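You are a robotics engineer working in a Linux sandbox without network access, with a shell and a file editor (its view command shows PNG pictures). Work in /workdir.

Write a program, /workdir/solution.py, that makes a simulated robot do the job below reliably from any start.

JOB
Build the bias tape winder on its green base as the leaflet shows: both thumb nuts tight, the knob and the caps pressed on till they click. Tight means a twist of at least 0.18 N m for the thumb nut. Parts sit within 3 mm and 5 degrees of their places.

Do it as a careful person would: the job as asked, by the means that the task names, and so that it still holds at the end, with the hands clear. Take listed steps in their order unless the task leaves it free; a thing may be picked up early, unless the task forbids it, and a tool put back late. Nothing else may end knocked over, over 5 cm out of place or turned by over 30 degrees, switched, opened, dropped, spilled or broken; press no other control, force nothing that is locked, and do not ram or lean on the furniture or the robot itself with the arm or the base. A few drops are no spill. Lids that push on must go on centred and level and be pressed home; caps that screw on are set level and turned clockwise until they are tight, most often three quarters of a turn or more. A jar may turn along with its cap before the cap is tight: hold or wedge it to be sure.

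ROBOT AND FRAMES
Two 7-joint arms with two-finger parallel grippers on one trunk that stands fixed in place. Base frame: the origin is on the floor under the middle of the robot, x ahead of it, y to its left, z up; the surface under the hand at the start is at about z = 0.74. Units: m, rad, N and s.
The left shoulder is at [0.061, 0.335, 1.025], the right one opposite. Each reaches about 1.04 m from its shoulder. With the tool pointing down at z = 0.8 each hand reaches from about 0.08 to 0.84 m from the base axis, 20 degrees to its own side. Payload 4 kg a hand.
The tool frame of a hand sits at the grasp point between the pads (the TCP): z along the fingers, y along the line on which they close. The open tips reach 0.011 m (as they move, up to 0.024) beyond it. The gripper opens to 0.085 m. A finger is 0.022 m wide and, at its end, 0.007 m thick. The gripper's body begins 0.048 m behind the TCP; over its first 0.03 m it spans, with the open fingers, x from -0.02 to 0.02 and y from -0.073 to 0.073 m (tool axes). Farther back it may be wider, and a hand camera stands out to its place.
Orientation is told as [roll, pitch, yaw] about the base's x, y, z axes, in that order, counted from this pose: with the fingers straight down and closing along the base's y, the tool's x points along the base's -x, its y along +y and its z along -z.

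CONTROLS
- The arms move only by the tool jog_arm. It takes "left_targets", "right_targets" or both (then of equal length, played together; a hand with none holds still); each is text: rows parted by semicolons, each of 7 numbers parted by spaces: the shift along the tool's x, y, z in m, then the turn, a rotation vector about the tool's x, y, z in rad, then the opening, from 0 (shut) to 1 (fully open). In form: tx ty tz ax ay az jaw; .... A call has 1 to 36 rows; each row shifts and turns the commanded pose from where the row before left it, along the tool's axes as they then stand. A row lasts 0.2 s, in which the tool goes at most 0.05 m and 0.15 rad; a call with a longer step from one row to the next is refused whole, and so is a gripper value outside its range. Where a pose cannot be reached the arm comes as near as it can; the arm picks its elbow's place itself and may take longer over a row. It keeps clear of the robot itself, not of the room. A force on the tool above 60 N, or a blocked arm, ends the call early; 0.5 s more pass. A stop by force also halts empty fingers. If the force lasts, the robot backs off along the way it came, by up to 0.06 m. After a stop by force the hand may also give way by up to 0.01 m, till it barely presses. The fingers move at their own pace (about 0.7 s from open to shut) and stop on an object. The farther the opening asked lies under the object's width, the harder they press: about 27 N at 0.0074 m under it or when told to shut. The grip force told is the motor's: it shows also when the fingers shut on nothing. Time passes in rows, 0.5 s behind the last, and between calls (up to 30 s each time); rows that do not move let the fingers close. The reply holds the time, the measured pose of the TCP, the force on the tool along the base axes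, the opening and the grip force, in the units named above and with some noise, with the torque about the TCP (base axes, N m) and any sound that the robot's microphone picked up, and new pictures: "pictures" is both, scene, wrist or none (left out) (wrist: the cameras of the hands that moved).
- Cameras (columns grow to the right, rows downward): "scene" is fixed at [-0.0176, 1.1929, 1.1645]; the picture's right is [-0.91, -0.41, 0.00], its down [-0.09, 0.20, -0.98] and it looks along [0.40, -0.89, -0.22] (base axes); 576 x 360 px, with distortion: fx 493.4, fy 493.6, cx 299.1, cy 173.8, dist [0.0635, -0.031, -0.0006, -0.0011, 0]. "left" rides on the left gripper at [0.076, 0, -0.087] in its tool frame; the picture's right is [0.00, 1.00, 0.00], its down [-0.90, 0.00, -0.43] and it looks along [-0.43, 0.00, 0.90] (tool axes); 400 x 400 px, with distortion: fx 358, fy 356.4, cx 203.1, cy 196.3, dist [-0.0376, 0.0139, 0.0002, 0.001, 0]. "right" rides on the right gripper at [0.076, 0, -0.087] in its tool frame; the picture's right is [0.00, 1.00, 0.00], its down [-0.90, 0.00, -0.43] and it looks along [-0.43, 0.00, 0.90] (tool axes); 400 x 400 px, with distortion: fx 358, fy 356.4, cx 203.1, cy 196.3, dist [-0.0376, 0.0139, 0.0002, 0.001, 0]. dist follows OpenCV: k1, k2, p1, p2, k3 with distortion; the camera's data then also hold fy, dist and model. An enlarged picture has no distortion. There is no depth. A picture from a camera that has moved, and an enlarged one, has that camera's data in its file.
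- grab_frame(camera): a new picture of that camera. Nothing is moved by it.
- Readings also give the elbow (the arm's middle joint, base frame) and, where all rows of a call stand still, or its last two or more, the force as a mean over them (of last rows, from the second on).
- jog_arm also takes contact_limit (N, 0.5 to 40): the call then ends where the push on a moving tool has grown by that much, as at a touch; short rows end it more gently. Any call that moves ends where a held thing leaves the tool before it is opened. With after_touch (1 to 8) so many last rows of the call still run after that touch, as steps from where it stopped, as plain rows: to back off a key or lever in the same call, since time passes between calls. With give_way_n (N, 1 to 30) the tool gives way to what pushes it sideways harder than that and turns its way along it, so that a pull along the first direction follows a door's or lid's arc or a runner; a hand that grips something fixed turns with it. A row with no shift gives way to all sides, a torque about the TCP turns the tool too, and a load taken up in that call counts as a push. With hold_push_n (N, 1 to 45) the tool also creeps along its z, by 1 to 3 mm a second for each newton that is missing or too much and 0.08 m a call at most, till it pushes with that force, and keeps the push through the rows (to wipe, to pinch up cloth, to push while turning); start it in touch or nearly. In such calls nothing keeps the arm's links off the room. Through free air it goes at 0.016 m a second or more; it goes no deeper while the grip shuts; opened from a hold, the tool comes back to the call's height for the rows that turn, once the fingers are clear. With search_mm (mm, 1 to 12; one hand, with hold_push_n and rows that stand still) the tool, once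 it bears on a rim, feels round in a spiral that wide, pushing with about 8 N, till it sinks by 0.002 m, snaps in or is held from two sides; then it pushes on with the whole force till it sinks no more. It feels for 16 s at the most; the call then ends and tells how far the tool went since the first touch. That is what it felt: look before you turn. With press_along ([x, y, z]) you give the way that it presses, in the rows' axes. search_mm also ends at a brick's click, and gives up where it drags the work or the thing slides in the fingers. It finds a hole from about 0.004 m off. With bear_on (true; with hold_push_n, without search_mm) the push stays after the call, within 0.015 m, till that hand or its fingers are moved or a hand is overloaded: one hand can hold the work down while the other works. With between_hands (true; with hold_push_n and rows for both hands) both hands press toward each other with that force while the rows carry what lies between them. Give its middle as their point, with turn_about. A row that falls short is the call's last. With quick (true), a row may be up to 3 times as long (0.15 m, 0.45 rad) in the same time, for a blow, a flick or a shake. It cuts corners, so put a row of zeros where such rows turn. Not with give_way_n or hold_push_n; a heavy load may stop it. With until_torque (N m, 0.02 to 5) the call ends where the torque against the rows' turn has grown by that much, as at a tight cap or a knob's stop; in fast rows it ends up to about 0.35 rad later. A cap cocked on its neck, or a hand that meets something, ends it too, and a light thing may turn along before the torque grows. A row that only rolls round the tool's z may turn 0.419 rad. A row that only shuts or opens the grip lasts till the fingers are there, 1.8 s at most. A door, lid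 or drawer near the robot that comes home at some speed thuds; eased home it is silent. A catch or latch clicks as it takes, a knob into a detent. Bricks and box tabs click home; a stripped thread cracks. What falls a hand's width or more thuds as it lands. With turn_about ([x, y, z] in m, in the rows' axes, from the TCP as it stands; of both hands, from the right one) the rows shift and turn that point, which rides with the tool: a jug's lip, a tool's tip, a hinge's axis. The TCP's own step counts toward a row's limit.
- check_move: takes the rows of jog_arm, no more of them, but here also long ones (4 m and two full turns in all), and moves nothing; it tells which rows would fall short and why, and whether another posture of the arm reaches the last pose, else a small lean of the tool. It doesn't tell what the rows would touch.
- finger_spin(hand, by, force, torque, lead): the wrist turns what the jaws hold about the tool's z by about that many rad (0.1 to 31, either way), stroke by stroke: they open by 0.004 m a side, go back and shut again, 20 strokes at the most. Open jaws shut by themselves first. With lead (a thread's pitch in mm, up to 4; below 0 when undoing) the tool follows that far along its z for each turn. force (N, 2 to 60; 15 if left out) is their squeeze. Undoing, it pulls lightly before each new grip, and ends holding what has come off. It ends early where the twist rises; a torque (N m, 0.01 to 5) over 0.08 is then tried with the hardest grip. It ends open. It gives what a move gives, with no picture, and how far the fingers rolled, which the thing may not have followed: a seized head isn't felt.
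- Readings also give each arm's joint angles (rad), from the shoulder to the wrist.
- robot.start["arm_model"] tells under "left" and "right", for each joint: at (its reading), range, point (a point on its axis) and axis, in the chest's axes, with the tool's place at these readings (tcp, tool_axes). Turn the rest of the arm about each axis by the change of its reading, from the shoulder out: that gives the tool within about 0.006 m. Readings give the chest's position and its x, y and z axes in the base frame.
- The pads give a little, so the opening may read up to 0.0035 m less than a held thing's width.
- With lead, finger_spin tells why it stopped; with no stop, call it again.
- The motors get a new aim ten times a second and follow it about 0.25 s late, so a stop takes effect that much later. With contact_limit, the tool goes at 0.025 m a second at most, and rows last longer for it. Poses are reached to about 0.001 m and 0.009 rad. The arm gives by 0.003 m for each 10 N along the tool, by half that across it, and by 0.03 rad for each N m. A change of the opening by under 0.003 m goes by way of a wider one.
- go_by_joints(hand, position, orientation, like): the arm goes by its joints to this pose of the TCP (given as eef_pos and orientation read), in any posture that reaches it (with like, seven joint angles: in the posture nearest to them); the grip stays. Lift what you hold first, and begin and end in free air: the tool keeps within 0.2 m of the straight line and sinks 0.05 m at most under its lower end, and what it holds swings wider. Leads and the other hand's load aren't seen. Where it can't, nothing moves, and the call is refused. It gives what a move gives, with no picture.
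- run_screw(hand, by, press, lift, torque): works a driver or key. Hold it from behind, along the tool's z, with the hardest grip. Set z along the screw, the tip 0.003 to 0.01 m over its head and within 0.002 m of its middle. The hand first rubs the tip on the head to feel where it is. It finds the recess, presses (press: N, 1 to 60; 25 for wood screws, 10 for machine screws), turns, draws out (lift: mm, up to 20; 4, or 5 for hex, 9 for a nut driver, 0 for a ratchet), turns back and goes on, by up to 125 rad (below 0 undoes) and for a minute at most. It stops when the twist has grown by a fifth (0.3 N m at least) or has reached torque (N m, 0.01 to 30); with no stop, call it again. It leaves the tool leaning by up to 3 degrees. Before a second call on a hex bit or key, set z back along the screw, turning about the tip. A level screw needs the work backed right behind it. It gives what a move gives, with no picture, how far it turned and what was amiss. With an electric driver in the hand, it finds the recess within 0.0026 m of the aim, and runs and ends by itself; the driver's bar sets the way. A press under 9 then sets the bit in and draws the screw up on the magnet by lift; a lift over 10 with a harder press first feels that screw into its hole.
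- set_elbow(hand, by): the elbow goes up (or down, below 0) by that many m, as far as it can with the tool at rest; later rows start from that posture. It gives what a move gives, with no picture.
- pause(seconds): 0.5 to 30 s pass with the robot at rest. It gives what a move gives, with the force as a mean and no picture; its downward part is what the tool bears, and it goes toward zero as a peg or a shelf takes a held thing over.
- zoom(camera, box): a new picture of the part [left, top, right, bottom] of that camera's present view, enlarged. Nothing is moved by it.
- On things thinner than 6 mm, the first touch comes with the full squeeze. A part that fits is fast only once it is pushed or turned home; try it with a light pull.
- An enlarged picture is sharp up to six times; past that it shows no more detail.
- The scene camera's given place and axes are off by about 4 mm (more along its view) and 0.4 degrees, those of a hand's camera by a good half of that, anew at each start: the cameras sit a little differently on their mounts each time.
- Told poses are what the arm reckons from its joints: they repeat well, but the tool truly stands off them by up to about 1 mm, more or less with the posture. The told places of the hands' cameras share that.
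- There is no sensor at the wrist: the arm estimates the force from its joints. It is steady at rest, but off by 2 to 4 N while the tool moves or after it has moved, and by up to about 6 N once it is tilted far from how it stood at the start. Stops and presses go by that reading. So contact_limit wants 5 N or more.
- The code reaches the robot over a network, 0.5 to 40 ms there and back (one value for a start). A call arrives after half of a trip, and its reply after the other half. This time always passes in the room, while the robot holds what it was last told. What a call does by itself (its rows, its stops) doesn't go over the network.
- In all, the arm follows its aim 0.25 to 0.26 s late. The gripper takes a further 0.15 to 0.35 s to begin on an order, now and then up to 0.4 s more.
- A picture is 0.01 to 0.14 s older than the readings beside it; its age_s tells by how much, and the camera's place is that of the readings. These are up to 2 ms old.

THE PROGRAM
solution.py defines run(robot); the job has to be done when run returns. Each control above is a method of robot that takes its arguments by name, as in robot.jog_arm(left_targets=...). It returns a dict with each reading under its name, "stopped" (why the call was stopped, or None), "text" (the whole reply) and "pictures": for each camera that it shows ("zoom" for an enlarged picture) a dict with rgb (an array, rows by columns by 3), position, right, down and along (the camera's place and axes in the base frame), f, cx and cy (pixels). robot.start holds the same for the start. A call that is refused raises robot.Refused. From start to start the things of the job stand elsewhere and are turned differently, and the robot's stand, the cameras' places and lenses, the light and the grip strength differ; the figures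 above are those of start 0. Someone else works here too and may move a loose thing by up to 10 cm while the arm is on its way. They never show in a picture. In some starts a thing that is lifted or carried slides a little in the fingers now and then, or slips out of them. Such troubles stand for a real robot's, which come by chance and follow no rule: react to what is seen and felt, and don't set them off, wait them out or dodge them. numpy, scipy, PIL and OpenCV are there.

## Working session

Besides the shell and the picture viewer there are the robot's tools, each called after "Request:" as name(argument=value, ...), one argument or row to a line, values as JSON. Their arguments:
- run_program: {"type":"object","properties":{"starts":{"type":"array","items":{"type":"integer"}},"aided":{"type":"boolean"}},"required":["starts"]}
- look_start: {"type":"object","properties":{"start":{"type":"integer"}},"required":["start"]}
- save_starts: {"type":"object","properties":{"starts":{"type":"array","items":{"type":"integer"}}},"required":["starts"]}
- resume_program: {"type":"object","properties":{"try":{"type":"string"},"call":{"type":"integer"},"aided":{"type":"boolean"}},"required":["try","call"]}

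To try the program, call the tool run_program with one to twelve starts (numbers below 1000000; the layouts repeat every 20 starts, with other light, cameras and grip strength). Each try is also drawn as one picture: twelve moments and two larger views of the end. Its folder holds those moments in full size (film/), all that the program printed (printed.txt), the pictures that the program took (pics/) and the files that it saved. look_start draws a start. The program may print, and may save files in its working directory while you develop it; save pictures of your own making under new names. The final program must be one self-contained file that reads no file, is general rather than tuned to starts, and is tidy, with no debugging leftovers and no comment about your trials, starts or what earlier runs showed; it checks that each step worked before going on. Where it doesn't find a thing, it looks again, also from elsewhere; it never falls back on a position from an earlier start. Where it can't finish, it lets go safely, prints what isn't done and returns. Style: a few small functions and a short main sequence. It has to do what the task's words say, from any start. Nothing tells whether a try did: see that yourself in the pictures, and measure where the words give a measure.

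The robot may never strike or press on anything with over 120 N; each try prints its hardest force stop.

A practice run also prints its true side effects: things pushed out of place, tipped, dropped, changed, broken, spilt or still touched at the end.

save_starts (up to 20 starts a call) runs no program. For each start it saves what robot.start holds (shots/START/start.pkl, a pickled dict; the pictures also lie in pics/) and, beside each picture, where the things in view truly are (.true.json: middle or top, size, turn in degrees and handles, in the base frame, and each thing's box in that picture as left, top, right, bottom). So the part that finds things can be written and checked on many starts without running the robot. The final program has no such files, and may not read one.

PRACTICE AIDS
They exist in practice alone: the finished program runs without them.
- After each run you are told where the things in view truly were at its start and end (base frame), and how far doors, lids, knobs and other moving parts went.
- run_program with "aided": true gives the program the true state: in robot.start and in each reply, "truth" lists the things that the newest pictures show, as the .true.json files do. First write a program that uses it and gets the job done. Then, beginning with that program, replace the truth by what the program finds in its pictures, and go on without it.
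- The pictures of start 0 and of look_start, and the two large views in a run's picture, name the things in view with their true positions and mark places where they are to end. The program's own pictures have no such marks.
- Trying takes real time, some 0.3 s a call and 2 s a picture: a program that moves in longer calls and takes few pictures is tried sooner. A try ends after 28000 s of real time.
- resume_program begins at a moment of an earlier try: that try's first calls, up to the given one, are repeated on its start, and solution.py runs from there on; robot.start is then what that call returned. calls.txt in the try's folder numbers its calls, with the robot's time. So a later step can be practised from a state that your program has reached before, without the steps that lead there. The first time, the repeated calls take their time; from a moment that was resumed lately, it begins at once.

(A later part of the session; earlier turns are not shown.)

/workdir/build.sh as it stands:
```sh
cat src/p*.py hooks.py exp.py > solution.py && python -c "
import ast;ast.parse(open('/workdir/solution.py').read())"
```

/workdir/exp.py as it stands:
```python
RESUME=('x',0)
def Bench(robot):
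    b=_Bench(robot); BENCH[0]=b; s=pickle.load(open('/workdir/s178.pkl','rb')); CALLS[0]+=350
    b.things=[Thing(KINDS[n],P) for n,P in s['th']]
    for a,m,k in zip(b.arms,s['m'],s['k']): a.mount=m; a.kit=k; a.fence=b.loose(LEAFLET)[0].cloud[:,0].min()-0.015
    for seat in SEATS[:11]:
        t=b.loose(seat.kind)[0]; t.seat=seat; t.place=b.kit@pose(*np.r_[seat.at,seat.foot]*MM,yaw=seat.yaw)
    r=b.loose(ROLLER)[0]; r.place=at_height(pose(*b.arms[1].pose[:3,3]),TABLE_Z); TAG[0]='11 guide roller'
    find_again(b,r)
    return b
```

Request:
resume_program(
  try="039_start178",
  call=350,
)

```text
start 178: the program ran to its end; ended at 1495 s after 280 calls; force stops 0; side effects: none; picture: runs/040_start178/film.png
truly, at the start (base frame, m): thrust collar middle [0.366, -0.072, 0.745], turned 162.0 degrees; thrust collar middle [0.475, 0.227, 0.745], turned -42.0 degrees; thrust collar middle [0.346, 0.194, 0.745], turned 74.0 degrees; large gear middle [0.511, 0.14, 0.762], turned 169.0 degrees; idler gear middle [0.698, 0.18, 0.751], turned 28.0 degrees; small gear middle [0.421, 0.248, 0.762], turned 77.0 degrees; bridge pillar middle [0.613, 0.175, 0.756], turned -45.0 degrees; bridge pillar middle [0.549, 0.308, 0.756], turned 168.0 degrees; bridge plate middle [0.636, -0.126, 0.744], turned -83.0 degrees; crank arm middle [0.332, -0.306, 0.756], turned 121.0 degrees; lower reel flange middle [0.394, -0.508, 0.748], turned 53.0 degrees; reel core middle [0.429, -0.298, 0.752], turned 167.0 degrees; upper reel flange middle [0.56, -0.407, 0.748], turned -35.0 degrees; guide roller middle [0.656, -0.513, 0.756], turned 49.0 degrees; thumb nut middle [0.413, 0.075, 0.748], turned 36.0 degrees; thumb nut middle [0.428, -0.075, 0.748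], turned 161.0 degrees
truly, at the end (base frame, m): large gear middle [0.517, -0.017, 0.787], turned 180.0 degrees; idler gear middle [0.517, -0.093, 0.775], turned 8.0 degrees; small gear middle [0.517, -0.145, 0.786], turned -1.0 degrees; bridge pillar middle [0.517, 0.058, 0.77], turned -63.0 degrees; bridge pillar middle [0.517, -0.227, 0.77], turned 78.0 degrees; bridge plate middle [0.517, -0.085, 0.791], turned -90.0 degrees; crank arm middle [0.517, -0.036, 0.813], turned -90.0 degrees; lower reel flange middle [0.517, -0.145, 0.805], turned 89.0 degrees; reel core middle [0.518, -0.145, 0.813], turned -165.0 degrees; upper reel flange middle [0.517, -0.145, 0.834], turned 7.0 degrees; guide roller middle [0.473, -0.192, 0.81], turned -135.0 degrees; thumb nut middle [0.517, 0.058, 0.803], turned 20.0 degrees; thumb nut middle [0.517, -0.227, 0.803], turned 139.0 degrees; crank knob middle [0.516, -0.062, 0.827], turned 4.0 degrees; axle cap middle [0.517, -0.017, 0.819], turned 25.0 degrees; axle cap middle [0.517, -0.145, 0.851], turned -49.0 degrees
the fingers met something at the guide roller; looking for it
the upper reel flange is not where it was; looking for it
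```

```bash
cd /workdir && sed '/===== 12/q' runs/040_start178/trace.txt | cut -c1-200
```

```text
 364  912.6   locate 0 guide roller from [ 531. -244.  756.] at [ 534. -262.  750.] tilt 90 agr [0.59 0.53 0.61]
 364  912.6 ===== 11 guide roller real 782
 364  912.6   state
 364  912.6   DETOUR right 8.98 leans [0.57 1.  ] drop 0 at [ 518.1 -261.   749.6   90.    -0.    87.4] to [150. 160. -14.   0.   0. 105.]
 368  932.5   fit 3 inspect r agr 0.74 d [ 0.1  0.2 -0.1 -0.1  0.  -0.1]
 369  935.7   > jog_arm {'contact_limit': 9} z 779.6 F [-2.3, 0.7, -0.8] T [-0.03, 0.23, -0.03] gap 29.70 0.80 stopped in row 12 (right hand): CONTACT
 369  935.7 !! the fingers met something at the guide roller; looking for it
 383  957.0   locate 4 guide roller from [ 535. -261.  750.] at [ 534. -262.  750.] tilt 90 agr [0.59 0.44 0.59]
 383  957.0   state
 383  957.0   DRAG guide roller [176.3   1.   -4.4  90.    0.  177.1]
 387  993.1   > jog_arm {'contact_limit': 9} z 781.5 F [-0.9, -0.4, -0.3] T [-0.01, -0.02, -0.15] gap 0.00 29.00 stopped in row 9 (right hand): CONTACT
 388  994.5   > jog_arm {'contact_limit': 9} z 781.3 F [-0.9, -0.4, -0.9] T [-0.18, -0.05, -0.18] gap 0.00 29.20 stopped in row 4 (right hand): CONTACT
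 388  994.5   sunk short 17.30 F [-0.9, -0.4, -0.9] gap 0.00 29.20
 403 1021.7   locate 7 guide roller from [ 534. -262.  750.] at [ 553. -267.  749.] tilt 90 agr [0.49 0.52 0.58]
 403 1021.7   state
 403 1021.7   DETOUR right 4.62 leans [0. 0.] drop 0 at [ 536.6 -266.2  749.5   90.    -0.    86.9] to [184.  115.   -4.5  90.    0.   90. ]
 407 1047.8   fit 10 inspect r agr 0.66 d [ 0.5 -0.3 -0.   0.  -0.   0.3]
 411 1059.2   sunk short -0.32 F [-2.2, 0.3, -0.8] gap 35.30 31.40
 425 1080.6   locate 11 guide roller from [ 632. -284.  749.] at [ 633. -284.  749.] tilt 90 agr [0.71 0.62 0.66]
 425 1080.6   state
 425 1080.6   DETOUR right 2.42 leans [0.57 1.  ] drop 0 at [ 632.4 -268.2  749.1   90.     0.     1.5] to [200. 115. -14.   0.   0.  90.]
 429 1101.9   fit 14 inspect r agr 0.83 d [-0.3 -0.2  0.2 -0.1 -0.  -0.1]
 434 1118.1   sunk short -0.42 F [-1.2, -0.6, -1.0] gap 17.80 34.00
 448 1139.3   locate 15 guide roller from [ 632. -284.  756.] at [ 631. -283.  756.] tilt 0 agr [0.88 0.89 0.84]
 448 1139.3   state
 448 1139.3   plan right 0.29 leans [0. 0.] drop 0 at [ 630.9 -282.6  740.3   -0.     0.    -0.3] to [107.1 -44.   41.    0.    0.  105. ]
 452 1156.5   fit 18 inspect r agr 0.83 d [ 0.4 -0.2 -0.  -0.   0.  -0.9]
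 456 1164.8   fit 19 check_hold r agr 0.71 d [ 0.4 -0.2 -0.4  0.  -0.2  0.2]
 458 1171.5   sunk short 0.48 F [-3.8, -1.1, -0.8] gap 17.50 28.00
 461 1174.4   fit 20 inspect r agr 0.69 d [ 0.1 -0.1 -0.1  0.1 -0.  -0.5]
 461 1174.4 mounted guide roller [106.9 -44.   40.9  -0.1   0.  104.6]
 461 1174.4 ===== 12 crank arm real 1157
```

```bash
cd /workdir && : > exp.py && sh build.sh && cp -r src src_v8
```

```text
(no output)
```

Request:
run_program(
  starts=[183,184,186,187,188,189,190,191,192,193,194,198],
)

```text
start 183: the program ran to its end; ended at 1072 s after 456 calls; force stops 0; side effects: none; picture: runs/041_start183/film.png
truly, at the start (base frame, m): thrust collar middle [0.473, 0.428, 0.745], turned 169.0 degrees; thrust collar middle [0.382, 0.242, 0.745], turned -126.0 degrees; thrust collar middle [0.741, 0.422, 0.745], turned 162.0 degrees; large gear middle [0.538, 0.313, 0.762], turned -53.0 degrees; idler gear middle [0.684, 0.317, 0.751], turned -89.0 degrees; small gear middle [0.614, 0.466, 0.762], turned 39.0 degrees; bridge pillar middle [0.437, 0.181, 0.756], turned 80.0 degrees; bridge pillar middle [0.365, 0.337, 0.756], turned 95.0 degrees; bridge plate middle [0.688, 0.049, 0.744], turned -80.0 degrees; crank arm middle [0.391, -0.086, 0.756], turned -171.0 degrees; lower reel flange middle [0.431, -0.293, 0.748], turned -150.0 degrees; reel core middle [0.463, -0.185, 0.752], turned -53.0 degrees; upper reel flange middle [0.698, -0.197, 0.748], turned 169.0 degrees; guide roller middle [0.571, -0.233, 0.756], turned 178.0 degrees; thumb nut middle [0.369, 0.294, 0.748], turned 0.0 degrees; thumb nut middle [0.412, 0.033, 0.748], turned -139.0 degrees
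truly, at the end (base frame, m): thrust collar middle [0.517, 0.057, 0.759], turned 114.0 degrees; thrust collar middle [0.517, 0.133, 0.759], turned -140.0 degrees; thrust collar middle [0.517, 0.005, 0.759], turned 112.0 degrees; large gear middle [0.517, 0.133, 0.787], turned -90.0 degrees; idler gear middle [0.517, 0.057, 0.775], turned -123.0 degrees; small gear middle [0.517, 0.005, 0.786], turned 0.0 degrees; bridge pillar middle [0.517, 0.208, 0.77], turned -13.0 degrees; bridge pillar middle [0.517, -0.077, 0.77], turned 66.0 degrees; bridge plate middle [0.517, 0.066, 0.791], turned -90.0 degrees; crank arm middle [0.517, 0.114, 0.813], turned -90.0 degrees; lower reel flange middle [0.516, 0.005, 0.805], turned -90.0 degrees; upper reel flange middle [0.517, 0.005, 0.834], turned -159.0 degrees; thumb nut middle [0.517, -0.077, 0.803], turned -57.0 degrees; thumb nut middle [0.517, 0.208, 0.803], turned 160.0 degrees; crank knob middle [0.517, 0.088, 0.827], turned -93.0 degrees; axle cap middle [0.517, 0.005, 0.851], turned -51.0 degrees
the fingers missed the thrust collar; looking for it
the winder is built

start 184: the program ran to its end; ended at 1223 s after 491 calls; force stops 0; side effects: none; picture: runs/041_start184/film.png
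truly, at the start (base frame, m): thrust collar middle [0.464, 0.483, 0.745], turned -110.0 degrees; thrust collar middle [0.36, 0.491, 0.745], turned 32.0 degrees; thrust collar middle [0.516, 0.463, 0.745], turned 30.0 degrees; large gear middle [0.493, 0.33, 0.762], turned 88.0 degrees; idler gear middle [0.668, 0.215, 0.751], turned 89.0 degrees; small gear middle [0.407, 0.203, 0.762], turned -109.0 degrees; bridge pillar middle [0.404, 0.274, 0.756], turned 179.0 degrees; bridge pillar middle [0.687, 0.344, 0.756], turned 73.0 degrees; bridge plate middle [0.716, -0.203, 0.744], turned 89.0 degrees; crank arm middle [0.412, 0.027, 0.756], turned 104.0 degrees; lower reel flange middle [0.46, -0.215, 0.748], turned -91.0 degrees; reel core middle [0.653, 0.036, 0.752], turned -167.0 degrees; upper reel flange middle [0.622, -0.235, 0.748], turned -83.0 degrees; guide roller middle [0.466, -0.123, 0.756], turned 30.0 degrees; thumb nut middle [0.364, 0.135, 0.748], turned 26.0 degrees; thumb nut middle [0.359, -0.068, 0.748], turned -35.0 degrees
truly, at the end (base frame, m): thrust collar middle [0.517, 0.057, 0.759], turned -155.0 degrees; thrust collar middle [0.517, 0.005, 0.759], turned -15.0 degrees; thrust collar middle [0.517, 0.133, 0.759], turned -30.0 degrees; large gear middle [0.517, 0.133, 0.786], turned 91.0 degrees; idler gear middle [0.517, 0.057, 0.775], turned 74.0 degrees; small gear middle [0.517, 0.005, 0.786], turned -91.0 degrees; bridge pillar middle [0.517, -0.077, 0.77], turned 142.0 degrees; bridge pillar middle [0.517, 0.208, 0.77], turned 57.0 degrees; bridge plate middle [0.517, 0.065, 0.791], turned -90.0 degrees; crank arm middle [0.518, 0.114, 0.813], turned -89.0 degrees; lower reel flange middle [0.518, 0.005, 0.805], turned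 -91.0 degrees; reel core middle [0.517, 0.005, 0.813], turned -167.0 degrees; upper reel flange middle [0.517, 0.005, 0.834], turned -53.0 degrees; guide roller middle [0.473, -0.042, 0.81], turned 99.0 degrees; thumb nut middle [0.517, -0.077, 0.803], turned -10.0 degrees; thumb nut middle [0.517, 0.208, 0.803], turned -28.0 degrees
a part has slipped out of the left hand; looking for it
a part has slipped out of the left hand; looking for it
the winder is built

start 186: the program ran to its end; ended at 1138 s after 475 calls; force stops 0; side effects: none; picture: runs/041_start186/film.png
truly, at the start (base frame, m): thrust collar middle [0.493, 0.452, 0.745], turned -18.0 degrees; thrust collar middle [0.436, 0.365, 0.745], turned 143.0 degrees; thrust collar middle [0.374, 0.137, 0.745], turned -171.0 degrees; large gear middle [0.42, 0.22, 0.762], turned 101.0 degrees; idler gear middle [0.647, 0.264, 0.751], turned -102.0 degrees; small gear middle [0.572, 0.37, 0.762], turned -37.0 degrees; bridge pillar middle [0.754, 0.29, 0.756], turned 111.0 degrees; bridge pillar middle [0.512, 0.238, 0.756], turned 52.0 degrees; bridge plate middle [0.648, -0.019, 0.744], turned -87.0 degrees; crank arm middle [0.341, -0.081, 0.756], turned 138.0 degrees; lower reel flange middle [0.476, -0.243, 0.748], turned -92.0 degrees; reel core middle [0.497, -0.341, 0.752], turned 24.0 degrees; upper reel flange middle [0.678, -0.333, 0.748], turned 37.0 degrees; guide roller middle [0.569, -0.203, 0.756], turned 41.0 degrees; thumb nut middle [0.368, 0.423, 0.748], turned -6.0 degrees; thumb nut middle [0.393, 0.083, 0.748], turned -79.0 degrees
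truly, at the end (base frame, m): thrust collar middle [0.517, 0.007, 0.759], turned -69.0 degrees; thrust collar middle [0.517, -0.045, 0.759], turned 89.0 degrees; thrust collar middle [0.517, 0.083, 0.759], turned 176.0 degrees; large gear middle [0.517, 0.083, 0.787], turned 91.0 degrees; idler gear middle [0.517, 0.007, 0.775], turned -139.0 degrees; small gear middle [0.517, -0.045, 0.786], turned -90.0 degrees; bridge pillar middle [0.517, -0.127, 0.77], turned 66.0 degrees; bridge pillar middle [0.517, 0.158, 0.77], turned 44.0 degrees; bridge plate middle [0.517, 0.015, 0.791], turned -90.0 degrees; crank arm middle [0.518, 0.064, 0.813], turned -88.0 degrees; lower reel flange middle [0.517, -0.045, 0.805], turned -90.0 degrees; reel core middle [0.517, -0.045, 0.813], turned 58.0 degrees; upper reel flange middle [0.517, -0.045, 0.834], turned 65.0 degrees; guide roller middle [0.473, -0.092, 0.81], turned 54.0 degrees; thumb nut middle [0.517, -0.127, 0.803], turned -36.0 degrees; thumb nut middle [0.517, 0.158, 0.803], turned -111.0 degrees
a part has slipped out of the right hand; looking for it
the winder is built

start 187: the program ran to its end; ended at 1074 s after 458 calls; force stops 0; side effects: none; picture: runs/041_start187/film.png
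truly, at the start (base frame, m): thrust collar middle [0.395, 0.438, 0.745], turned 162.0 degrees; thrust collar middle [0.314, 0.5, 0.745], turned -164.0 degrees; thrust collar middle [0.341, 0.291, 0.745], turned 29.0 degrees; large gear middle [0.441, 0.329, 0.762], turned 99.0 degrees; idler gear middle [0.649, 0.424, 0.751], turned -106.0 degrees; small gear middle [0.542, 0.382, 0.762], turned -180.0 degrees; bridge pillar middle [0.574, 0.291, 0.756], turned -149.0 degrees; bridge pillar middle [0.563, 0.106, 0.756], turned 168.0 degrees; bridge plate middle [0.662, 0.061, 0.744], turned 83.0 degrees; crank arm middle [0.355, 0.035, 0.756], turned -3.0 degrees; lower reel flange middle [0.377, -0.26, 0.748], turned -25.0 degrees; reel core middle [0.501, -0.155, 0.752], turned 103.0 degrees; upper reel flange middle [0.626, -0.175, 0.748], turned -159.0 degrees; guide roller middle [0.522, -0.312, 0.756], turned -35.0 degrees; thumb nut middle [0.351, 0.356, 0.748], turned 145.0 degrees; thumb nut middle [0.56, -0.007, 0.748], turned 76.0 degrees
truly, at the end (base frame, m): thrust collar middle [0.467, 0.183, 0.759], turned 131.0 degrees; large gear middle [0.467, 0.183, 0.787], turned 90.0 degrees; idler gear middle [0.467, 0.107, 0.775], turned -138.0 degrees; small gear middle [0.467, 0.055, 0.786], turned 179.0 degrees; bridge pillar middle [0.467, 0.258, 0.77], turned -164.0 degrees; bridge pillar middle [0.467, -0.027, 0.77], turned 164.0 degrees; bridge plate middle [0.467, 0.116, 0.791], turned -90.0 degrees; crank arm middle [0.468, 0.164, 0.813], turned -89.0 degrees; lower reel flange middle [0.467, 0.055, 0.805], turned -1.0 degrees; reel core middle [0.467, 0.055, 0.813], turned 119.0 degrees; upper reel flange middle [0.467, 0.055, 0.834],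 turned -130.0 degrees; guide roller middle [0.423, 0.008, 0.81], turned -19.0 degrees; thumb nut middle [0.467, -0.027, 0.803], turned 99.0 degrees; thumb nut middle [0.467, 0.258, 0.803], turned 63.0 degrees; crank knob middle [0.468, 0.138, 0.827], turned -29.0 degrees; axle cap middle [0.467, 0.183, 0.819], turned -152.0 degrees
the thumb nut is not where it was; looking for it
the winder is built

start 188: the program ran to its end; ended at 1211 s after 506 calls; force stops 0; side effects: none; picture: runs/041_start188/film.png
truly, at the start (base frame, m): thrust collar middle [0.74, 0.428, 0.745], turned 149.0 degrees; thrust collar middle [0.489, 0.366, 0.745], turned 44.0 degrees; thrust collar middle [0.728, 0.089, 0.745], turned -4.0 degrees; large gear middle [0.483, 0.282, 0.762], turned 85.0 degrees; idler gear middle [0.833, 0.305, 0.751], turned 47.0 degrees; small gear middle [0.579, 0.31, 0.762], turned -53.0 degrees; bridge pillar middle [0.537, 0.443, 0.756], turned 178.0 degrees; bridge pillar middle [0.679, 0.267, 0.756], turned -50.0 degrees; bridge plate middle [0.667, 0.002, 0.744], turned -94.0 degrees; crank arm middle [0.432, -0.051, 0.756], turned -149.0 degrees; lower reel flange middle [0.493, -0.362, 0.748], turned 13.0 degrees; reel core middle [0.815, -0.355, 0.752], turned -63.0 degrees; upper reel flange middle [0.76, -0.164, 0.748], turned 92.0 degrees; guide roller middle [0.69, -0.251, 0.756], turned 39.0 degrees; thumb nut middle [0.648, 0.388, 0.748], turned 160.0 degrees; thumb nut middle [0.432, 0.12, 0.748], turned 63.0 degrees
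truly, at the end (base frame, m): thrust collar middle [0.567, 0.083, 0.759], turned 15.0 degrees; thrust collar middle [0.567, -0.045, 0.759], turned -23.0 degrees; large gear middle [0.567, 0.083, 0.787], turned 89.0 degrees; idler gear middle [0.567, 0.007, 0.775], turned -8.0 degrees; small gear middle [0.567, -0.045, 0.786], turned -88.0 degrees; bridge pillar middle [0.567, -0.127, 0.77], turned 163.0 degrees; bridge pillar middle [0.567, 0.158, 0.77], turned -64.0 degrees; bridge plate middle [0.568, 0.015, 0.791], turned -90.0 degrees; crank arm middle [0.567, 0.064, 0.813], turned -90.0 degrees; lower reel flange middle [0.568, -0.045, 0.805], turned 92.0 degrees; reel core middle [0.568, -0.044, 0.813], turned -15.0 degrees; upper reel flange middle [0.567, -0.045, 0.834], turned 107.0 degrees; guide roller middle [0.523, -0.092, 0.81], turned 54.0 degrees; thumb nut middle [0.567, 0.158, 0.803], turned 117.0 degrees; thumb nut middle [0.567, -0.127, 0.803], turned 10.0 degrees; crank knob middle [0.567, 0.038, 0.827], turned -169.0 degrees
a part has slipped out of the right hand; looking for it
the winder is built

start 189: the program ran to its end; ended at 1153 s after 496 calls; force stops 0; side effects: none; picture: runs/041_start189/film.png
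truly, at the start (base frame, m): thrust collar middle [0.713, 0.406, 0.745], turned 82.0 degrees; thrust collar middle [0.561, 0.369, 0.745], turned 136.0 degrees; thrust collar middle [0.467, 0.39, 0.745], turned 155.0 degrees; large gear middle [0.441, 0.278, 0.762], turned -77.0 degrees; idler gear middle [0.58, 0.275, 0.751], turned 54.0 degrees; small gear middle [0.395, 0.402, 0.762], turned 138.0 degrees; bridge pillar middle [0.312, 0.101, 0.756], turned 3.0 degrees; bridge pillar middle [0.467, 0.438, 0.756], turned 16.0 degrees; bridge plate middle [0.653, 0.013, 0.744], turned -99.0 degrees; crank arm middle [0.371, 0.011, 0.756], turned 115.0 degrees; lower reel flange middle [0.488, -0.227, 0.748], turned -102.0 degrees; reel core middle [0.468, -0.347, 0.752], turned -14.0 degrees; upper reel flange middle [0.672, -0.361, 0.748], turned 33.0 degrees; guide roller middle [0.702, -0.247, 0.756], turned -63.0 degrees; thumb nut middle [0.337, 0.291, 0.748], turned -28.0 degrees; thumb nut middle [0.359, 0.124, 0.748], turned -92.0 degrees
truly, at the end (base frame, m): thrust collar middle [0.467, 0.083, 0.759], turned 94.0 degrees; thrust collar middle [0.467, -0.045, 0.759], turned 132.0 degrees; large gear middle [0.467, 0.083, 0.787], turned -89.0 degrees; idler gear middle [0.467, 0.007, 0.775], turned 24.0 degrees; small gear middle [0.467, -0.045, 0.786], turned 90.0 degrees; bridge pillar middle [0.467, -0.127, 0.77], turned -27.0 degrees; bridge pillar middle [0.467, 0.158, 0.77], turned -1.0 degrees; bridge plate middle [0.467, 0.015, 0.791], turned -90.0 degrees; crank arm middle [0.468, 0.064, 0.813], turned -89.0 degrees; lower reel flange middle [0.467, -0.045, 0.805], turned -90.0 degrees; reel core middle [0.467, -0.046, 0.813], turned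 25.0 degrees; upper reel flange middle [0.467, -0.045, 0.834], turned 75.0 degrees; guide roller middle [0.423, -0.092, 0.81], turned -35.0 degrees; thumb nut middle [0.467, 0.158, 0.803], turned -128.0 degrees; crank knob middle [0.468, 0.038, 0.827], turned 31.0 degrees; axle cap middle [0.467, 0.083, 0.82], turned 83.0 degrees
a part has slipped out of the right hand; looking for it
a part has slipped out of the right hand; looking for it
the winder is built

start 190: the program ran to its end; ended at 1086 s after 460 calls; force stops 0; side effects: none; picture: runs/041_start190/film.png
truly, at the start (base frame, m): thrust collar middle [0.346, 0.29, 0.745], turned 179.0 degrees; thrust collar middle [0.616, -0.119, 0.745], turned 60.0 degrees; thrust collar middle [0.385, 0.282, 0.745], turned 60.0 degrees; large gear middle [0.553, 0.163, 0.762], turned 141.0 degrees; idler gear middle [0.685, 0.168, 0.751], turned -55.0 degrees; small gear middle [0.442, 0.289, 0.762], turned -95.0 degrees; bridge pillar middle [0.346, 0.095, 0.756], turned -25.0 degrees; bridge pillar middle [0.506, 0.26, 0.756], turned -48.0 degrees; bridge plate middle [0.686, -0.077, 0.744], turned -90.0 degrees; crank arm middle [0.41, -0.084, 0.756], turned -11.0 degrees; lower reel flange middle [0.43, -0.383, 0.748], turned 86.0 degrees; reel core middle [0.41, -0.513, 0.752], turned 71.0 degrees; upper reel flange middle [0.573, -0.388, 0.748], turned -122.0 degrees; guide roller middle [0.557, -0.282, 0.756], turned 159.0 degrees; thumb nut middle [0.425, -0.142, 0.748], turned -2.0 degrees; thumb nut middle [0.406, 0.102, 0.748], turned -67.0 degrees
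truly, at the end (base frame, m): thrust collar middle [0.517, -0.145, 0.759], turned 133.0 degrees; thrust collar middle [0.517, -0.017, 0.759], turned 64.0 degrees; thrust collar middle [0.517, -0.093, 0.759], turned 30.0 degrees; large gear middle [0.517, -0.017, 0.787], turned 91.0 degrees; idler gear middle [0.517, -0.093, 0.775], turned -90.0 degrees; small gear middle [0.517, -0.145, 0.786], turned 179.0 degrees; bridge pillar middle [0.517, -0.227, 0.77], turned -83.0 degrees; bridge pillar middle [0.517, 0.058, 0.77], turned -68.0 degrees; bridge plate middle [0.517, -0.085, 0.791], turned -90.0 degrees; crank arm middle [0.517, -0.036, 0.813], turned -89.0 degrees; lower reel flange middle [0.517, -0.145, 0.805], turned 89.0 degrees; reel core middle [0.517, -0.145, 0.813], turned 118.0 degrees; upper reel flange middle [0.517, -0.145, 0.834], turned -93.0 degrees; guide roller middle [0.473, -0.192, 0.81], turned -127.0 degrees; thumb nut middle [0.517, 0.058, 0.803], turned -98.0 degrees; crank knob middle [0.517, -0.062, 0.827], turned -1.0 degrees
the thrust collar is not where it was; looking for it
the winder is built

start 191: the program ran to its end; ended at 1125 s after 459 calls; force stops 0; side effects: none; picture: runs/041_start191/film.png
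truly, at the start (base frame, m): thrust collar middle [0.4, 0.266, 0.745], turned -16.0 degrees; thrust collar middle [0.45, 0.477, 0.745], turned 161.0 degrees; thrust collar middle [0.655, 0.413, 0.745], turned -169.0 degrees; large gear middle [0.424, 0.365, 0.762], turned 159.0 degrees; idler gear middle [0.757, 0.376, 0.751], turned 92.0 degrees; small gear middle [0.61, 0.215, 0.762], turned 74.0 degrees; bridge pillar middle [0.337, 0.221, 0.756], turned 128.0 degrees; bridge pillar middle [0.642, 0.303, 0.756], turned -9.0 degrees; bridge plate middle [0.706, 0.077, 0.744], turned 102.0 degrees; crank arm middle [0.421, 0.125, 0.756], turned 87.0 degrees; lower reel flange middle [0.463, -0.155, 0.748], turned 42.0 degrees; reel core middle [0.46, -0.277, 0.752], turned 105.0 degrees; upper reel flange middle [0.617, -0.266, 0.748], turned 70.0 degrees; guide roller middle [0.683, -0.154, 0.756], turned -155.0 degrees; thumb nut middle [0.617, 0.116, 0.748], turned 176.0 degrees; thumb nut middle [0.592, -0.009, 0.748], turned -177.0 degrees
truly, at the end (base frame, m): thrust collar middle [0.517, 0.005, 0.759], turned -39.0 degrees; thrust collar middle [0.517, 0.057, 0.759], turned 117.0 degrees; thrust collar middle [0.517, 0.133, 0.759], turned 164.0 degrees; large gear middle [0.517, 0.133, 0.787], turned 92.0 degrees; idler gear middle [0.517, 0.057, 0.775], turned 41.0 degrees; small gear middle [0.517, 0.005, 0.786], turned 91.0 degrees; bridge pillar middle [0.517, -0.077, 0.77], turned 94.0 degrees; bridge pillar middle [0.517, 0.208, 0.77], turned -20.0 degrees; bridge plate middle [0.516, 0.066, 0.791], turned -90.0 degrees; crank arm middle [0.517, 0.114, 0.813], turned -88.0 degrees; lower reel flange middle [0.517, 0.005, 0.805], turned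 91.0 degrees; reel core middle [0.518, 0.006, 0.813], turned 131.0 degrees; upper reel flange middle [0.517, 0.005, 0.834], turned 99.0 degrees; guide roller middle [0.473, -0.042, 0.81], turned -138.0 degrees; thumb nut middle [0.517, 0.208, 0.803], turned 163.0 degrees; thumb nut middle [0.517, -0.077, 0.803], turned 155.0 degrees
the fingers met something at the bridge plate; looking for it
the winder is built

start 192: the program ran to its end; ended at 3143 s after 1343 calls; force stops 0; side effects: none; picture: runs/041_start192/film.png
truly, at the start (base frame, m): thrust collar middle [0.586, 0.396, 0.745], turned 1.0 degrees; thrust collar middle [0.679, 0.35, 0.745], turned 98.0 degrees; thrust collar middle [0.4, 0.275, 0.745], turned -142.0 degrees; large gear middle [0.596, 0.299, 0.762], turned -93.0 degrees; idler gear middle [0.399, 0.145, 0.751], turned 31.0 degrees; small gear middle [0.689, 0.432, 0.762], turned -2.0 degrees; bridge pillar middle [0.706, 0.225, 0.756], turned -31.0 degrees; bridge pillar middle [0.704, 0.097, 0.756], turned 165.0 degrees; bridge plate middle [0.652, 0.06, 0.744], turned -90.0 degrees; crank arm middle [0.588, 0.097, 0.756], turned 112.0 degrees; lower reel flange middle [0.553, -0.195, 0.748], turned 177.0 degrees; reel core middle [0.554, -0.348, 0.752], turned 143.0 degrees; upper reel flange middle [0.702, -0.2, 0.748], turned 27.0 degrees; guide roller middle [0.712, -0.006, 0.756], turned -145.0 degrees; thumb nut middle [0.393, 0.022, 0.748], turned -128.0 degrees; thumb nut middle [0.396, 0.327, 0.748], turned -52.0 degrees
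truly, at the end (base frame, m): thrust collar middle [0.517, 0.057, 0.759], turned 4.0 degrees; thrust collar middle [0.517, 0.133, 0.759], turned 70.0 degrees; thrust collar middle [0.457, 0.245, 0.75], turned 134.0 degrees; large gear middle [0.596, 0.299, 0.762], turned -93.0 degrees; idler gear middle [0.399, 0.145, 0.751], turned 31.0 degrees; small gear middle [0.689, 0.432, 0.762], turned -2.0 degrees; bridge pillar middle [0.706, 0.225, 0.756], turned -31.0 degrees; bridge pillar middle [0.704, 0.097, 0.756], turned 165.0 degrees; bridge plate middle [0.652, 0.06, 0.744], turned -90.0 degrees; crank arm middle [0.588, 0.097, 0.756], turned 112.0 degrees; lower reel flange middle [0.553, -0.195, 0.748], turned 177.0 degrees; reel core middle [0.554, -0.348, 0.752], turned 143.0 degrees; upper reel flange middle [0.702, -0.2, 0.748], turned 27.0 degrees; guide roller middle [0.712, -0.006, 0.756], turned -145.0 degrees; thumb nut middle [0.393, 0.022, 0.748], turned -128.0 degrees; thumb nut middle [0.396, 0.327, 0.748], turned -52.0 degrees
the thrust collar is not where it was; looking for it
a part has slipped out of the left hand; looking for it
the thrust collar is not where it was; looking for it
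giving up: the thrust collar is not to be found
not done: thrust collar, large gear, idler gear, small gear, bridge pillar, bridge pillar, bridge plate, thumb nut, thumb nut, guide roller, crank arm, lower reel flange, knob, reel core, upper reel flange, cap, cap

start 193: the program ran to its end; ended at 1139 s after 478 calls; force stops 0; side effects: none; picture: runs/041_start193/film.png
truly, at the start (base frame, m): thrust collar middle [0.725, 0.267, 0.745], turned -108.0 degrees; thrust collar middle [0.527, 0.221, 0.745], turned 51.0 degrees; thrust collar middle [0.388, 0.328, 0.745], turned -9.0 degrees; large gear middle [0.42, 0.206, 0.762], turned -105.0 degrees; idler gear middle [0.503, 0.314, 0.751], turned -90.0 degrees; small gear middle [0.418, 0.399, 0.762], turned 66.0 degrees; bridge pillar middle [0.657, 0.264, 0.756], turned -133.0 degrees; bridge pillar middle [0.643, 0.182, 0.756], turned 81.0 degrees; bridge plate middle [0.648, -0.026, 0.744], turned 75.0 degrees; crank arm middle [0.399, -0.048, 0.756], turned -179.0 degrees; lower reel flange middle [0.381, -0.35, 0.748], turned -103.0 degrees; reel core middle [0.51, -0.386, 0.752], turned 139.0 degrees; upper reel flange middle [0.646, -0.277, 0.748], turned -90.0 degrees; guide roller middle [0.573, -0.221, 0.756], turned -59.0 degrees; thumb nut middle [0.39, 0.033, 0.748], turned -96.0 degrees; thumb nut middle [0.378, -0.231, 0.748], turned -143.0 degrees
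truly, at the end (base frame, m): thrust collar middle [0.517, 0.007, 0.759], turned -153.0 degrees; thrust collar middle [0.517, 0.083, 0.759], turned 34.0 degrees; thrust collar middle [0.517, -0.045, 0.759], turned -38.0 degrees; large gear middle [0.517, 0.083, 0.787], turned -89.0 degrees; idler gear middle [0.517, 0.007, 0.775], turned -121.0 degrees; small gear middle [0.517, -0.045, 0.786], turned -4.0 degrees; bridge pillar middle [0.517, 0.158, 0.77], turned -144.0 degrees; bridge pillar middle [0.517, -0.127, 0.77], turned 46.0 degrees; bridge plate middle [0.517, 0.015, 0.791], turned -90.0 degrees; crank arm middle [0.517, 0.064, 0.813], turned -89.0 degrees; lower reel flange middle [0.517, -0.045, 0.805], turned -94.0 degrees; reel core middle [0.516, -0.044, 0.813], turned -174.0 degrees; upper reel flange middle [0.517, -0.045, 0.834], turned -61.0 degrees; guide roller middle [0.473, -0.092, 0.81], turned -44.0 degrees; thumb nut middle [0.517, 0.158, 0.803], turned -125.0 degrees; crank knob middle [0.518, 0.037, 0.827], turned -30.0 degrees
the fingers missed the thrust collar; looking for it
the winder is built

start 194: the program ran to its end; ended at 1056 s after 461 calls; force stops 0; side effects: none; picture: runs/041_start194/film.png
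truly, at the start (base frame, m): thrust collar middle [0.463, 0.232, 0.745], turned -38.0 degrees; thrust collar middle [0.456, -0.102, 0.745], turned 126.0 degrees; thrust collar middle [0.402, -0.072, 0.745], turned 95.0 degrees; large gear middle [0.585, 0.24, 0.762], turned -117.0 degrees; idler gear middle [0.724, 0.274, 0.751], turned -33.0 degrees; small gear middle [0.432, 0.365, 0.762], turned 103.0 degrees; bridge pillar middle [0.743, 0.113, 0.756], turned -41.0 degrees; bridge pillar middle [0.402, 0.036, 0.756], turned -105.0 degrees; bridge plate middle [0.687, -0.121, 0.744], turned -92.0 degrees; crank arm middle [0.446, 0.099, 0.756], turned -86.0 degrees; lower reel flange middle [0.481, -0.254, 0.748], turned -177.0 degrees; reel core middle [0.477, -0.419, 0.752], turned 18.0 degrees; upper reel flange middle [0.719, -0.388, 0.748], turned 25.0 degrees; guide roller middle [0.562, -0.257, 0.756], turned -69.0 degrees; thumb nut middle [0.728, 0.159, 0.748], turned 5.0 degrees; thumb nut middle [0.492, 0.372, 0.748], turned -112.0 degrees
truly, at the end (base frame, m): thrust collar middle [0.567, -0.095, 0.759], turned -67.0 degrees; thrust collar middle [0.567, -0.043, 0.759], turned 126.0 degrees; thrust collar middle [0.567, 0.033, 0.759], turned 93.0 degrees; large gear middle [0.567, 0.033, 0.787], turned -180.0 degrees; idler gear middle [0.567, -0.043, 0.775], turned -57.0 degrees; small gear middle [0.567, -0.095, 0.786], turned 89.0 degrees; bridge pillar middle [0.567, -0.177, 0.77], turned -41.0 degrees; bridge pillar middle [0.567, 0.108, 0.77], turned -93.0 degrees; bridge plate middle [0.567, -0.035, 0.791], turned -90.0 degrees; crank arm middle [0.567, 0.014, 0.813], turned -90.0 degrees; lower reel flange middle [0.568, -0.095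, 0.805], turned 179.0 degrees; upper reel flange middle [0.567, -0.095, 0.834], turned 54.0 degrees; guide roller middle [0.523, -0.142, 0.81], turned -70.0 degrees; thumb nut middle [0.567, -0.177, 0.803], turned -54.0 degrees; thumb nut middle [0.567, 0.108, 0.803], turned -156.0 degrees; crank knob middle [0.567, -0.012, 0.827], turned -163.0 degrees
the thrust collar is not where it was; looking for it
the winder is built

start 198: the program ran to its end; ended at 1283 s after 547 calls; force stops 0; side effects: none; picture: runs/041_start198/film.png
truly, at the start (base frame, m): thrust collar middle [0.366, -0.072, 0.745], turned 162.0 degrees; thrust collar middle [0.475, 0.227, 0.745], turned -42.0 degrees; thrust collar middle [0.346, 0.194, 0.745], turned 74.0 degrees; large gear middle [0.511, 0.14, 0.762], turned 169.0 degrees; idler gear middle [0.698, 0.18, 0.751], turned 28.0 degrees; small gear middle [0.421, 0.248, 0.762], turned 77.0 degrees; bridge pillar middle [0.613, 0.175, 0.756], turned -45.0 degrees; bridge pillar middle [0.549, 0.308, 0.756], turned 168.0 degrees; bridge plate middle [0.636, -0.126, 0.744], turned -83.0 degrees; crank arm middle [0.332, -0.306, 0.756], turned 121.0 degrees; lower reel flange middle [0.394, -0.508, 0.748], turned 53.0 degrees; reel core middle [0.429, -0.298, 0.752], turned 167.0 degrees; upper reel flange middle [0.56, -0.407, 0.748], turned -35.0 degrees; guide roller middle [0.656, -0.513, 0.756], turned 49.0 degrees; thumb nut middle [0.413, 0.075, 0.748], turned 36.0 degrees; thumb nut middle [0.428, -0.075, 0.748], turned 161.0 degrees
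truly, at the end (base frame, m): thrust collar middle [0.517, -0.093, 0.759], turned 163.0 degrees; thrust collar middle [0.517, -0.145, 0.759], turned -75.0 degrees; thrust collar middle [0.517, -0.017, 0.759], turned 77.0 degrees; large gear middle [0.517, -0.017, 0.787], turned 180.0 degrees; idler gear middle [0.517, -0.093, 0.775], turned 8.0 degrees; small gear middle [0.517, -0.145, 0.786], turned 1.0 degrees; bridge pillar middle [0.517, 0.058, 0.77], turned -64.0 degrees; bridge pillar middle [0.517, -0.227, 0.77], turned 60.0 degrees; bridge plate middle [0.517, -0.084, 0.791], turned -90.0 degrees; upper reel flange middle [0.517, -0.145, 0.834], turned -5.0 degrees; thumb nut middle [0.517, 0.058, 0.803], turned 25.0 degrees; thumb nut middle [0.517, -0.227, 0.803], turned 132.0 degrees; crank knob middle [0.517, -0.062, 0.827], turned -9.0 degrees; axle cap middle [0.517, -0.145, 0.851], turned -14.0 degrees; red tape gun middle [0.541, 0.481, 0.769], turned 10.0 degrees
the fingers missed the thrust collar; looking for it
a part has slipped out of the left hand; looking for it
the fingers met something at the guide roller; looking for it
the fingers met something at the knob; looking for it
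the winder is built
```

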